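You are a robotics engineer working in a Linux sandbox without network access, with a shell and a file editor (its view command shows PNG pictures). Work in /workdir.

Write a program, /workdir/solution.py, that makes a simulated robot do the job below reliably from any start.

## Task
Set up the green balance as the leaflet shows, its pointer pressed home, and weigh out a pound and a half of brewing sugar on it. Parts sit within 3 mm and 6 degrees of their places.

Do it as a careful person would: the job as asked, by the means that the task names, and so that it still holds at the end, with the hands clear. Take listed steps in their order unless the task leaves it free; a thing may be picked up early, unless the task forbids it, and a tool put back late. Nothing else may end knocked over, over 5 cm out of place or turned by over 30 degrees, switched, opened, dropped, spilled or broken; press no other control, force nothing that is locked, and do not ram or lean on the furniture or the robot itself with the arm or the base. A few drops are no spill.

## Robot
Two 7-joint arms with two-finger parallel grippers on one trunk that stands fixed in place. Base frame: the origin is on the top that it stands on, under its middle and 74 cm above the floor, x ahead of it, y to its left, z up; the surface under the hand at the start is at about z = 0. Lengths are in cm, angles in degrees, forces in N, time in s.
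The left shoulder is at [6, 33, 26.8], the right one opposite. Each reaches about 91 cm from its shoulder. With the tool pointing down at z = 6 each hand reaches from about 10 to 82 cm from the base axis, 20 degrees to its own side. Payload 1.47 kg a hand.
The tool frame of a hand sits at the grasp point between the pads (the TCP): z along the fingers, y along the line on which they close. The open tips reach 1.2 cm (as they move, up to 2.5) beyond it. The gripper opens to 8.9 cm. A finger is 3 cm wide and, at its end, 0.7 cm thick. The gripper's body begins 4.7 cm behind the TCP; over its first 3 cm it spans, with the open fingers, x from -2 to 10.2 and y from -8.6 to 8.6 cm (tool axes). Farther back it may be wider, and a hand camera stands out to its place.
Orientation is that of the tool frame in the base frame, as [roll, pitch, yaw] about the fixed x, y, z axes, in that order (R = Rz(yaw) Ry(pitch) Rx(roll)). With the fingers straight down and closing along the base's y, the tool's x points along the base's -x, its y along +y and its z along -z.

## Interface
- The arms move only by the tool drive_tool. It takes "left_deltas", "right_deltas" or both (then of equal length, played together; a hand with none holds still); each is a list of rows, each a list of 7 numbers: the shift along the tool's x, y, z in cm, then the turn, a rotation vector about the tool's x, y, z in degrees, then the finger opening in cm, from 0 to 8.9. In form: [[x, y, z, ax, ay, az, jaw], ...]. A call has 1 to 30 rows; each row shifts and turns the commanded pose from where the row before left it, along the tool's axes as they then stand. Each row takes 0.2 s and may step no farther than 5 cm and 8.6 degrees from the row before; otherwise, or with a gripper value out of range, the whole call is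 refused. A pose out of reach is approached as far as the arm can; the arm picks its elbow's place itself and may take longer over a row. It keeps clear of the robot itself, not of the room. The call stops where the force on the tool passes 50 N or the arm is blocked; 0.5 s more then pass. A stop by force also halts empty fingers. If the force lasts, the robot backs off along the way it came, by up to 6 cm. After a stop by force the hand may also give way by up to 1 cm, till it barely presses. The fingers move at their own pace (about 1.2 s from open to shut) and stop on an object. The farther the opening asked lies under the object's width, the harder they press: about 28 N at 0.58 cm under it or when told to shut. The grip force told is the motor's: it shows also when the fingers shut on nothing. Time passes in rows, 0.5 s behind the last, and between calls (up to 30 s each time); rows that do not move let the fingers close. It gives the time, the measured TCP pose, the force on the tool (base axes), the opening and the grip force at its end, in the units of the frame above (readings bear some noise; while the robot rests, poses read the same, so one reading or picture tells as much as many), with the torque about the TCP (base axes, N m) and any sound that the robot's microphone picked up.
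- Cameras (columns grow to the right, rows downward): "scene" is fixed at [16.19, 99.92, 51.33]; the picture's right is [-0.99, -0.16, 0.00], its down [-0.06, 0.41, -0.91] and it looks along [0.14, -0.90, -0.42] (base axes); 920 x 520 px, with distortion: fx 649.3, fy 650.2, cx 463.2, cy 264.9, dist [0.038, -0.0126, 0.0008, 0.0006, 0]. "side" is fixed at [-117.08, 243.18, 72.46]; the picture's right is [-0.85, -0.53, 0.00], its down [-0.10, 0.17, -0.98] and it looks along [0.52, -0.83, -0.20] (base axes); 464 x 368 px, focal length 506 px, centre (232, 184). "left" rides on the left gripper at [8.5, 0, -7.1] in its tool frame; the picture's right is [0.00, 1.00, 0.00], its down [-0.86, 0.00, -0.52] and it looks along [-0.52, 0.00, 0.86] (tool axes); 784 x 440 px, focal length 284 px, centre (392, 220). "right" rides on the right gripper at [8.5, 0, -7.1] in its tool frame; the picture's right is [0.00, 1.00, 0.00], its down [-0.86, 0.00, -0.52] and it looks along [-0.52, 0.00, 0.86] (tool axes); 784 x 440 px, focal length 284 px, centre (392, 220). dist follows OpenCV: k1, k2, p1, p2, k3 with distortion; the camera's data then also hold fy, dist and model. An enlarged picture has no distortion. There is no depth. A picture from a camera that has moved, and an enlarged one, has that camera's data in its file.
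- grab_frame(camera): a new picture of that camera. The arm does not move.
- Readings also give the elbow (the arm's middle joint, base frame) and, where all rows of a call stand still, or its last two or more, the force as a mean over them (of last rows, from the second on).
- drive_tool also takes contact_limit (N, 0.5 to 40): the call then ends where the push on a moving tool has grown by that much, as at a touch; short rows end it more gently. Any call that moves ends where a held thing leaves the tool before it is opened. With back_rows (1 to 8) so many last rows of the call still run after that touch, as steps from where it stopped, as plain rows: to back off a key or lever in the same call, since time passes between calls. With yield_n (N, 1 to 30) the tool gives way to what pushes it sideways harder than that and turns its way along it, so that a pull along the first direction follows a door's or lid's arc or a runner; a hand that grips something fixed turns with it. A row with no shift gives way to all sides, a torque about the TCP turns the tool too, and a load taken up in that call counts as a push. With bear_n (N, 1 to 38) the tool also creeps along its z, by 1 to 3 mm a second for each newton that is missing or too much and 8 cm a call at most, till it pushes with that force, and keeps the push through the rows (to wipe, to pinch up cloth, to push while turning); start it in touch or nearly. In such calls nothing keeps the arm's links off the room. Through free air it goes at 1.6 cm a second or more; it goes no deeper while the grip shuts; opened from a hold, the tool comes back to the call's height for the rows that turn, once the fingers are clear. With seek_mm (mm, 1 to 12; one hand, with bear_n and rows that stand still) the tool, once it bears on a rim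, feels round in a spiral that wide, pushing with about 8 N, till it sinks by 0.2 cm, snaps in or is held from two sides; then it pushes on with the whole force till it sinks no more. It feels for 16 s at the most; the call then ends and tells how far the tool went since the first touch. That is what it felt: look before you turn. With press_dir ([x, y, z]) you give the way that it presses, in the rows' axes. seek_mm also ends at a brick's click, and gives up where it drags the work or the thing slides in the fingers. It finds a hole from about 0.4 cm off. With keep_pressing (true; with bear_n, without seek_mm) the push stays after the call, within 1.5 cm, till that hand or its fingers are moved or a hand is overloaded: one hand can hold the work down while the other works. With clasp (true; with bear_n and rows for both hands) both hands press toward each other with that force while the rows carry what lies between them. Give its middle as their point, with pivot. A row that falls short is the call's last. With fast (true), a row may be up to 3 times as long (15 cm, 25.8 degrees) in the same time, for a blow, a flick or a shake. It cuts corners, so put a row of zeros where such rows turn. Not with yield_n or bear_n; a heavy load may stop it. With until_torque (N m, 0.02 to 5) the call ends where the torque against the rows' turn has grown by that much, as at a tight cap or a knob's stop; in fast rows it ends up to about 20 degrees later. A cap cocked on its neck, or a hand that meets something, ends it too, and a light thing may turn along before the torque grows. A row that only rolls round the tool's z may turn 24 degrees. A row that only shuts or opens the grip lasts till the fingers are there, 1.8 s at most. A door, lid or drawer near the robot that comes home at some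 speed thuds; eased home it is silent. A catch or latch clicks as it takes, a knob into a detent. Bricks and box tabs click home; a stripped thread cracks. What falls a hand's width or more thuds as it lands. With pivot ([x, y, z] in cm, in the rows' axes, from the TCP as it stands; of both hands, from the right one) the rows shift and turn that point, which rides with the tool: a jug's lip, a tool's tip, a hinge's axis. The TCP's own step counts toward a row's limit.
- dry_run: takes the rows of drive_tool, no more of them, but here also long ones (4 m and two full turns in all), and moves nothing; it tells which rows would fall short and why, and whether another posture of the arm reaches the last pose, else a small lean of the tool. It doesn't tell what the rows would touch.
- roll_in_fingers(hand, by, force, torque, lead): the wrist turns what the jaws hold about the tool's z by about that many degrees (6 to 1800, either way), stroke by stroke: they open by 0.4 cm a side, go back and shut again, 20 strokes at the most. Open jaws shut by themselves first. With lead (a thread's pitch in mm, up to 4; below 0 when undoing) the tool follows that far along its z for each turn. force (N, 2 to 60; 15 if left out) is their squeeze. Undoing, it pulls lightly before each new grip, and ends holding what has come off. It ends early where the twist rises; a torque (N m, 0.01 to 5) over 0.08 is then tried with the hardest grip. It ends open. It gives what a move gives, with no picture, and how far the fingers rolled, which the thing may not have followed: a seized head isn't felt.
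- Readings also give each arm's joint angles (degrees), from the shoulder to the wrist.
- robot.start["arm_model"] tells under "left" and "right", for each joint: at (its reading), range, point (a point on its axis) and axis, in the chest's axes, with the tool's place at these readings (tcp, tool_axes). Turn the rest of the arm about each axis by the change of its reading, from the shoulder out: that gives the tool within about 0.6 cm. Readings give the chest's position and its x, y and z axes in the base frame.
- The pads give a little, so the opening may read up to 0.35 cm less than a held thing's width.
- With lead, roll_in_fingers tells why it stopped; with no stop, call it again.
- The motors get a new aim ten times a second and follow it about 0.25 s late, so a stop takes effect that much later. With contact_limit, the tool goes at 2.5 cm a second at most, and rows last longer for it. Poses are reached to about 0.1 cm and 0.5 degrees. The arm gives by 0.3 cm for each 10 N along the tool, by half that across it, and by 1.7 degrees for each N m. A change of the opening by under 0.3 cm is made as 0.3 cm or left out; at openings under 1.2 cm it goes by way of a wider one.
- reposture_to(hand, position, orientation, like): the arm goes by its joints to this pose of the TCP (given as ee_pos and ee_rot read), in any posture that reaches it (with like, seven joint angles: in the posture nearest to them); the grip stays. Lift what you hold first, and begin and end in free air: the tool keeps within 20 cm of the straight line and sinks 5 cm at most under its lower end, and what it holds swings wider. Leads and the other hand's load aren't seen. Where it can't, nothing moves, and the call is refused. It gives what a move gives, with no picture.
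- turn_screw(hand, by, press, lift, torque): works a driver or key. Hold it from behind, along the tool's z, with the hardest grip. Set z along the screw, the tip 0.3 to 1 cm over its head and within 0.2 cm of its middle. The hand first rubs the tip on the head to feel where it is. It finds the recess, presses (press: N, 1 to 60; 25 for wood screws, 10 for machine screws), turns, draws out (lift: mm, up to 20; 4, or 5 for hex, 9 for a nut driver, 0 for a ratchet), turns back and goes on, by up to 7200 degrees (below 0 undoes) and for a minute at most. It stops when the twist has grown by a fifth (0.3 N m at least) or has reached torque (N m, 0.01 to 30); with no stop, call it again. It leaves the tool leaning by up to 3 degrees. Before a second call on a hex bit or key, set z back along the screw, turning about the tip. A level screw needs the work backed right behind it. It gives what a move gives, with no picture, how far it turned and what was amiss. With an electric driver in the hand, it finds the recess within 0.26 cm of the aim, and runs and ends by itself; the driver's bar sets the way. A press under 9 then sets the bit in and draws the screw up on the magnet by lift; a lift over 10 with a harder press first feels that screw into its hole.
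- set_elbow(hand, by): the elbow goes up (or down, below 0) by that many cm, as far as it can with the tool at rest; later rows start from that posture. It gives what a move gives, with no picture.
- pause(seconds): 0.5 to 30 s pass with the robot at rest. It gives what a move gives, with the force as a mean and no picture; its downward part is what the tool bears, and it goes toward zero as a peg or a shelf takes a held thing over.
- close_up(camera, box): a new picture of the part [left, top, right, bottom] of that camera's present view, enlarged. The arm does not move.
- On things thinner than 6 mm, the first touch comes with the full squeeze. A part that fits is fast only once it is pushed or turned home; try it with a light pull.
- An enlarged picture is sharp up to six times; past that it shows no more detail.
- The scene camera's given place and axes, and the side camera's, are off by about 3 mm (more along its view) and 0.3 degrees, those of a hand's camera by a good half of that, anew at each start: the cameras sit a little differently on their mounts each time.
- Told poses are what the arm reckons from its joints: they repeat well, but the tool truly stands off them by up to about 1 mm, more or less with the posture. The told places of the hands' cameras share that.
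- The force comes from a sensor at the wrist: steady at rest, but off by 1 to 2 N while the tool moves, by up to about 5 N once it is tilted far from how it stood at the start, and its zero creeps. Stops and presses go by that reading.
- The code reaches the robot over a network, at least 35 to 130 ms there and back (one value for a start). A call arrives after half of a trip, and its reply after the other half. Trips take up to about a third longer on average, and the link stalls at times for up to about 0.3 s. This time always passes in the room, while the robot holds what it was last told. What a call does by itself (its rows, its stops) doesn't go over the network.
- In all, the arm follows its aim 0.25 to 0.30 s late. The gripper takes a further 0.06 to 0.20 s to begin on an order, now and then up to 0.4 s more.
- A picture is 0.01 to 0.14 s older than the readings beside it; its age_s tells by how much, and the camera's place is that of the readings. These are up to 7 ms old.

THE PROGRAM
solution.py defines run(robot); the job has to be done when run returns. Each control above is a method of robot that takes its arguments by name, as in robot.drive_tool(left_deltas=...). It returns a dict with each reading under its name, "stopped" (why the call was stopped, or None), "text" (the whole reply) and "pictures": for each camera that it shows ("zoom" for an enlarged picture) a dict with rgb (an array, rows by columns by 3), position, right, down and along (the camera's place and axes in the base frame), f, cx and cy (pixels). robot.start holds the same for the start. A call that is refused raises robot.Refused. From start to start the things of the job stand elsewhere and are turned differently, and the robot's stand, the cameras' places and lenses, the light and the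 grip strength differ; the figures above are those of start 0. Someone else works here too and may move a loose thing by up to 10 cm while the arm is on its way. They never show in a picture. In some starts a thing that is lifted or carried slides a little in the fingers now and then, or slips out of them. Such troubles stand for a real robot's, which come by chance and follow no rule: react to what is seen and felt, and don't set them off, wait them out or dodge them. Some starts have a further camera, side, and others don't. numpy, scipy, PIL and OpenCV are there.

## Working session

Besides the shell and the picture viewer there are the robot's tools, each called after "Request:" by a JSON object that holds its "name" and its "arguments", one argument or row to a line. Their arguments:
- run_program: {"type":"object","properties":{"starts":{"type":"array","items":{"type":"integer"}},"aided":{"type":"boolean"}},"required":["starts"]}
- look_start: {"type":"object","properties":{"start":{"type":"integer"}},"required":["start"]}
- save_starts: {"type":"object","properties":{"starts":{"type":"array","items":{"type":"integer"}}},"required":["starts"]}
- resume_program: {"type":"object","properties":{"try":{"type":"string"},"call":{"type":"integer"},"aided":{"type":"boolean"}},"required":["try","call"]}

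Start 0 reads:
time: 0.0
left_ee_pos: [35.65, 16.17, 36.88]
left_ee_rot: [180.0, 0.0, 179.9]
left_force: [0.0, 0.0, 0.0]
left_ft_torque: [0.0, 0.0, 0.0]
left_width: 8.87
left_gripper_force: 0.1
left_joint angles: [61.1, -28.9, -22.9, 118.3, -10.8, 88.6, -139.1]
left_elbow: [3.02, 42.7, 54.8]
right_ee_pos: [37.06, -12.64, 34.04]
right_ee_rot: [-180.0, 0.0, -179.9]
right_force: [0.0, 0.0, 0.0]
right_ft_torque: [0.0, 0.0, 0.0]
right_width: 8.87
right_gripper_force: 0.0
right_joint angles: [60.9, -22.8, -22.2, 119.0, -8.5, 82.3, -138.6]
right_elbow: [4.42, -40.0, 55.68]
chest position: [-0.01, -0.0, 26.78]
chest axes: [[1.0, 0.0004, 0.0], [-0.0004, 1.0, 0.0], [0.0, 0.0, 1.0]]
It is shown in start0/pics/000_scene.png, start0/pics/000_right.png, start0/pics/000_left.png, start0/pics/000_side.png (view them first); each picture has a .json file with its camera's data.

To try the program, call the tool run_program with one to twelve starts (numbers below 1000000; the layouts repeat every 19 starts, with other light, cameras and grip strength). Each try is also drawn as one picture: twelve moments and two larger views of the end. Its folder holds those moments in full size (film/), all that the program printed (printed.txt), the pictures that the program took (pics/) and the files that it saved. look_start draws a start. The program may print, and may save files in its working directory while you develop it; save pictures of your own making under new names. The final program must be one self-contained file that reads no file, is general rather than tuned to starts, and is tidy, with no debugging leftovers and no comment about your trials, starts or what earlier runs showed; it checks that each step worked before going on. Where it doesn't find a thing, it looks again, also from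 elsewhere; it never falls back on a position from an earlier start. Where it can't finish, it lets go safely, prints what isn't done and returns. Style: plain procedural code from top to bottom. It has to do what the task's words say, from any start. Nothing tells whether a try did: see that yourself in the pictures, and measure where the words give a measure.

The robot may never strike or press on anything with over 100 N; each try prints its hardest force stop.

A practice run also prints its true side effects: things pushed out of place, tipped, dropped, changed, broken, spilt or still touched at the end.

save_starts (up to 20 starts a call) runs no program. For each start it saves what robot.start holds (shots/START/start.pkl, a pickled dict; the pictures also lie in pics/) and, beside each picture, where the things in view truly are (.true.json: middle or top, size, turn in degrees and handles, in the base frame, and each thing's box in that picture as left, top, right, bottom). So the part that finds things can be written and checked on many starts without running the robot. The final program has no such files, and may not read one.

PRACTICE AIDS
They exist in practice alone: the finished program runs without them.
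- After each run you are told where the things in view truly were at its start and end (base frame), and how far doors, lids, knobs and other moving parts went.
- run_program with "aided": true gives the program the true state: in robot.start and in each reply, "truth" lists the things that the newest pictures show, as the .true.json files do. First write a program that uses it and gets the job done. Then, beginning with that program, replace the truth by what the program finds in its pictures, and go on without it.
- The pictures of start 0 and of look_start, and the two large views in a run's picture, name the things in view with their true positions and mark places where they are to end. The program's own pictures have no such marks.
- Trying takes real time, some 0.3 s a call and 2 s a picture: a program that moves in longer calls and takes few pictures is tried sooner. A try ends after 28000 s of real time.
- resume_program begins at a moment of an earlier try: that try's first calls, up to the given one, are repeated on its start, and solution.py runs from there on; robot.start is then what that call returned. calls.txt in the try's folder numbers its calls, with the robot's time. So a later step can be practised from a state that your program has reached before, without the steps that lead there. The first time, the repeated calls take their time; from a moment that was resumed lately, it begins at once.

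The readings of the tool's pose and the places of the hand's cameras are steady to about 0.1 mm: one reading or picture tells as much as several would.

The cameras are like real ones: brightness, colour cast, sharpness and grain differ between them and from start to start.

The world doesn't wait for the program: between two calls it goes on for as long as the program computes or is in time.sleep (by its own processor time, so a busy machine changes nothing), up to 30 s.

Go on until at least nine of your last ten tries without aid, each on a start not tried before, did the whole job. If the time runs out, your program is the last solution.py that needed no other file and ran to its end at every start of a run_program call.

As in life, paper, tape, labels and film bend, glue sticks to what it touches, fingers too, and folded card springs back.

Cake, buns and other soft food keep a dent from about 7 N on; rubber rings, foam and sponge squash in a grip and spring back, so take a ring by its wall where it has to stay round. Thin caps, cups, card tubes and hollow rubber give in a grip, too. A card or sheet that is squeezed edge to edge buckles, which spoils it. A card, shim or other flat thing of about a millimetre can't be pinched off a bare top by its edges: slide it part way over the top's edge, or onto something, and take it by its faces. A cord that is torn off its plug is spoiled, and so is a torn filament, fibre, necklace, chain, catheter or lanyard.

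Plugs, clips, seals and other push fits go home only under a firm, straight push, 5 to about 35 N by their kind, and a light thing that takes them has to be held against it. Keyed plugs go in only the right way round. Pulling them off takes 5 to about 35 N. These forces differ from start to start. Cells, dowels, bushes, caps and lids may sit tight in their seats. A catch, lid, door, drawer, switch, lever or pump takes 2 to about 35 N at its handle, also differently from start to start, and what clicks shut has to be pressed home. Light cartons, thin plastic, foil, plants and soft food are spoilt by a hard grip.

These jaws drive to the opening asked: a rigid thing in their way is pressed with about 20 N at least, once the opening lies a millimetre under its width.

```bash
cd /workdir; ls -laR . | head -60; cat start0/pics/*.json
```

```text
.:
total 16
drwxr-xr-x  4 agent agent 4096 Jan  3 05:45 .
drwxr-xr-x 22 root  root  4096 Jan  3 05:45 ..
drwxr-xr-x  2 agent agent 4096 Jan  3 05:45 pics
drwxr-xr-x  3 agent agent 4096 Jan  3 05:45 start0

./pics:
total 8
drwxr-xr-x 2 agent agent 4096 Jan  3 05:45 .
drwxr-xr-x 4 agent agent 4096 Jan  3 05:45 ..

./start0:
total 12
drwxr-xr-x 3 agent agent 4096 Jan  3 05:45 .
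drwxr-xr-x 4 agent agent 4096 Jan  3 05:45 ..
drwxr-xr-x 2 agent agent 4096 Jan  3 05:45 pics

./start0/pics:
total 1944
drwxr-xr-x 2 agent agent   4096 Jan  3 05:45 .
drwxr-xr-x 3 agent agent   4096 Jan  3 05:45 ..
-rw-r--r-- 1 agent agent    193 Jan  1  1970 000_left.json
-rw-r--r-- 1 agent agent 445203 Jan  1  1970 000_left.png
-rw-r--r-- 1 agent agent    193 Jan  1  1970 000_right.json
-rw-r--r-- 1 agent agent 526909 Jan  1  1970 000_right.png
-rw-r--r-- 1 agent agent    272 Jan  1  1970 000_scene.json
-rw-r--r-- 1 agent agent 724243 Jan  1  1970 000_scene.png
-rw-r--r-- 1 agent agent    198 Jan  1  1970 000_side.json
-rw-r--r-- 1 agent agent 263457 Jan  1  1970 000_side.png
{"position": [27.27, 16.09, 43.87], "right": [0.0024, 1.0, 0.0009], "down": [0.8555, -0.0026, 0.5177], "along": [0.5177, -0.0005, -0.8556], "f": 283.6, "cx": 392.0, "cy": 220.0, "age_s": 0.025}{"position": [28.54, -12.72, 41.08], "right": [-0.0006, 1.0, 0.0005], "down": [0.8556, 0.0002, 0.5175], "along": [0.5175, 0.0007, -0.8556], "f": 283.6, "cx": 392.0, "cy": 220.0, "age_s": 0.018}{"position": [16.19, 99.92, 51.33], "right": [-0.9879, -0.1552, 0.0], "down": [-0.0645, 0.4105, -0.9096], "along": [0.1411, -0.8986, -0.4155], "f": 649.3, "cx": 463.2, "cy": 264.9, "fy": 650.2, "dist": [0.038, -0.0126, 0.0008, 0.0006, 0], "model": "radial", "age_s": 0.04}{"position": [-117.08, 243.18, 72.46], "right": [-0.8492, -0.528, 0.0], "down": [-0.1049, 0.1688, -0.9801], "along": [0.5175, -0.8323, -0.1987], "f": 505.5, "cx": 232.0, "cy": 184.0, "age_s": 0.029}
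```

View /workdir/start0/pics/000_scene.png

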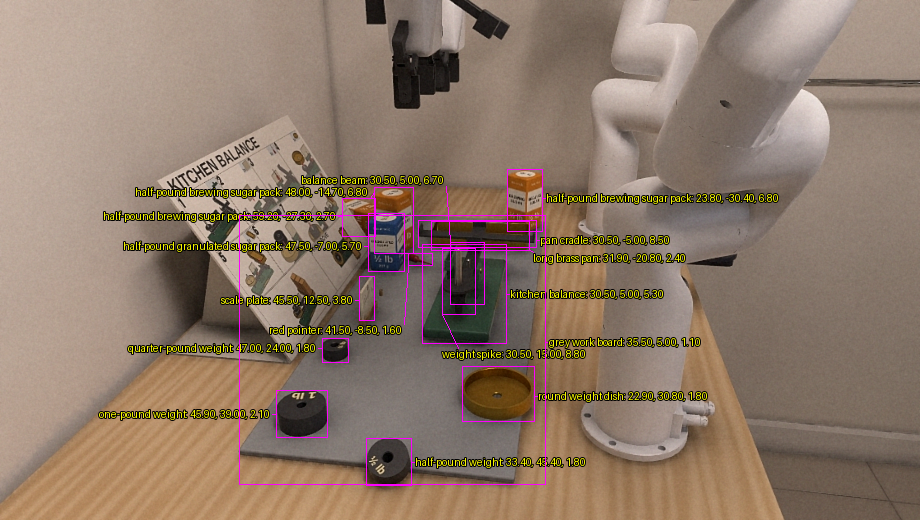

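View /workdir/start0/pics/000_right.png

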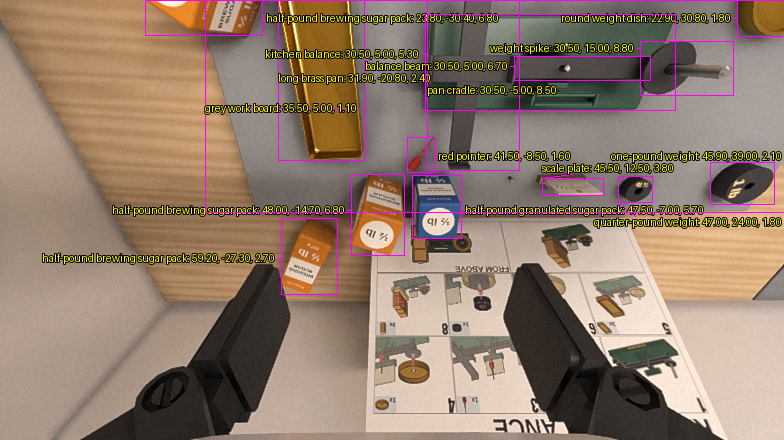

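View /workdir/start0/pics/000_left.png

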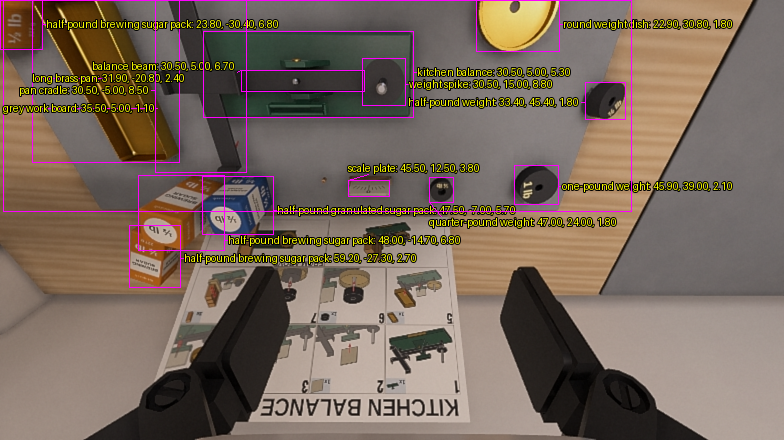

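View /workdir/start0/pics/000_side.png

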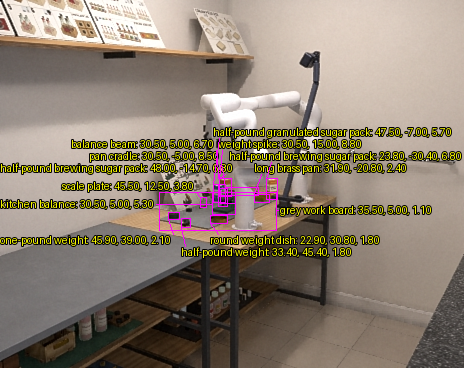

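Request:
{"name": "save_starts", "arguments": {
  "starts": [0,1,2,3,4,5,6,7,8,9,10,11,12,13,14,15,16,17,18]
}}

```text
shots/0: start.pkl, pics/000_scene.true.json, pics/000_right.true.json, pics/000_left.true.json, pics/000_side.true.json
shots/1: start.pkl, pics/000_scene.true.json, pics/000_right.true.json, pics/000_left.true.json, pics/000_side.true.json
shots/2: start.pkl, pics/000_scene.true.json, pics/000_right.true.json, pics/000_left.true.json, pics/000_side.true.json
shots/3: start.pkl, pics/000_scene.true.json, pics/000_right.true.json, pics/000_left.true.json, pics/000_side.true.json
shots/4: start.pkl, pics/000_scene.true.json, pics/000_right.true.json, pics/000_left.true.json, pics/000_side.true.json
shots/5: start.pkl, pics/000_scene.true.json, pics/000_right.true.json, pics/000_left.true.json, pics/000_side.true.json
shots/6: start.pkl, pics/000_scene.true.json, pics/000_right.true.json, pics/000_left.true.json, pics/000_side.true.json
shots/7: start.pkl, pics/000_scene.true.json, pics/000_right.true.json, pics/000_left.true.json, pics/000_side.true.json
shots/8: start.pkl, pics/000_scene.true.json, pics/000_right.true.json, pics/000_left.true.json, pics/000_side.true.json
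shots/9: start.pkl, pics/000_scene.true.json, pics/000_right.true.json, pics/000_left.true.json, pics/000_side.true.json
shots/10: start.pkl, pics/000_scene.true.json, pics/000_right.true.json, pics/000_left.true.json, pics/000_side.true.json
shots/11: start.pkl, pics/000_scene.true.json, pics/000_right.true.json, pics/000_left.true.json, pics/000_side.true.json
shots/12: start.pkl, pics/000_scene.true.json, pics/000_right.true.json, pics/000_left.true.json, pics/000_side.true.json
shots/13: start.pkl, pics/000_scene.true.json, pics/000_right.true.json, pics/000_left.true.json, pics/000_side.true.json
shots/14: start.pkl, pics/000_scene.true.json, pics/000_right.true.json, pics/000_left.true.json, pics/000_side.true.json
shots/15: start.pkl, pics/000_scene.true.json, pics/000_right.true.json, pics/000_left.true.json, pics/000_side.true.json
shots/16: start.pkl, pics/000_scene.true.json, pics/000_right.true.json, pics/000_left.true.json, pics/000_side.true.json
shots/17: start.pkl, pics/000_scene.true.json, pics/000_right.true.json, pics/000_left.true.json, pics/000_side.true.json
shots/18: start.pkl, pics/000_scene.true.json, pics/000_right.true.json, pics/000_left.true.json, pics/000_side.true.json
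```

```bash
cd /workdir; ls -R shots | head -40; cat shots/0/pics/*scene.true.json; nproc; free -g; python3 -c "import cv2,scipy,numpy;print(cv2.__version__,scipy.__version__,numpy.__version__)"; pip list 2>/dev/null
```

```text
shots:
0
1
10
11
12
13
14
15
16
17
18
2
3
4
5
6
7
8
9

shots/0:
pics
start.pkl

shots/0/pics:
000_left.json
000_left.png
000_left.true.json
000_right.json
000_right.png
000_right.true.json
000_scene.json
000_scene.png
000_scene.true.json
000_side.json
000_side.png
000_side.true.json

shots/1:
{"time_s": 0.0, "things": [{"name": "scale plate", "centre": [45.5, 12.5, 3.8], "size": [6.0, 0.4, 5.8], "yaw": -90.0, "tilt": 0, "foot_top_z": [0.9, 6.7], "box": [359, 276, 374, 320]}, {"name": "round weight dish", "centre": [22.9, 30.8, 1.8], "size": [9.2, 9.2, 1.7], "yaw": 178.0, "tilt": 0, "foot_top_z": [0.9, 2.6], "box": [462, 366, 534, 421]}, {"name": "long brass pan", "centre": [31.9, -20.8, 2.4], "size": [7.4, 19.4, 3.0], "yaw": 92.0, "tilt": 0, "foot_top_z": [0.9, 3.9], "box": [431, 221, 529, 250]}, {"name": "one-pound weight", "centre": [45.9, 39.0, 2.1], "size": [5.8, 5.8, 2.5], "yaw": 12.0, "tilt": 0, "foot_top_z": [0.9, 3.4], "box": [276, 390, 327, 437]}, {"name": "half-pound weight", "centre": [33.4, 45.4, 1.8], "size": [4.6, 4.6, 2.0], "yaw": 142.0, "tilt": 23, "foot_top_z": [-0.4, 4.0], "box": [366, 438, 411, 485]}, {"name": "half-pound brewing sugar pack", "centre": [59.2, -27.3, 2.7], "size": [5.3, 5.3, 11.8], "yaw": -27.0, "tilt": 90, "foot_top_z": [0.0, 5.3], "box": [342, 198, 375, 236]}, {"name": "half-pound brewing sugar pack", "centre": [23.8, -30.4, 6.8], "size": [5.3, 5.3, 11.8], "yaw": -35.0, "tilt": 0, "foot_top_z": [0.9, 12.7], "box": [507, 169, 542, 231]}, {"name": "half-pound brewing sugar pack", "centre": [48.0, -14.7, 6.8],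 "size": [5.3, 5.3, 11.8], "yaw": -109.0, "tilt": 0, "foot_top_z": [0.9, 12.7], "box": [374, 187, 413, 253]}, {"name": "red pointer", "centre": [41.5, -8.5, 1.6], "size": [1.4, 1.4, 5.6], "yaw": -121.0, "tilt": 89, "foot_top_z": [0.6, 2.6], "box": [408, 253, 432, 265]}, {"name": "pan cradle", "centre": [30.5, -5.0, 8.5], "moves": "turns", "axis": [-1.0, 0.0, 0.0], "pivot": [30.5, -5.0, 6.7], "now": -0.0, "shut_open": [-5.0, 5.0], "box": [418, 220, 536, 247]}, {"name": "weight spike", "centre": [30.5, 15.0, 8.8], "moves": "turns", "axis": [-1.0, 0.0, 0.0], "pivot": [30.5, 15.0, 6.7], "now": -0.0, "shut_open": [-5.0, 5.0], "box": [442, 248, 475, 314]}, {"name": "half-pound granulated sugar pack", "centre": [47.5, -7.0, 5.7], "size": [5.3, 5.3, 9.6], "yaw": -90.0, "tilt": 0, "foot_top_z": [0.9, 10.5], "box": [368, 213, 404, 271]}, {"name": "balance beam", "centre": [30.5, 5.0, 6.7], "moves": "turns", "axis": [-1.0, 0.0, 0.0], "pivot": [30.5, 5.0, 6.7], "now": 0.0, "shut_open": [-4.0, 4.0], "box": [450, 242, 484, 304]}, {"name": "kitchen balance", "centre": [30.5, 5.0, 5.3], "size": [27.0, 10.0, 8.7], "yaw": -90.0, "tilt": 0, "foot_top_z": [0.9, 9.6], "box": [422, 244, 506, 343]}, {"name": "quarter-pound weight", "centre": [47.0, 24.0, 1.8], "size": [3.6, 3.6, 1.7], "yaw": -90.0, "tilt": 0, "foot_top_z": [0.9, 2.6], "box": [322, 338, 348, 362]}, {"name": "grey work board", "centre": [35.5, 5.0, 1.1], "size": [80.0, 32.0, 2.1], "yaw": -90.0, "tilt": 0, "foot_top_z": [0.0, 2.1], "box": [239, 215, 545, 484]}]}2
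               total        used        free      shared  buff/cache   available
Mem:               3           0           3           0           0           3
Swap:              0           0           0
4.12.0 1.16.1 2.3.5
```

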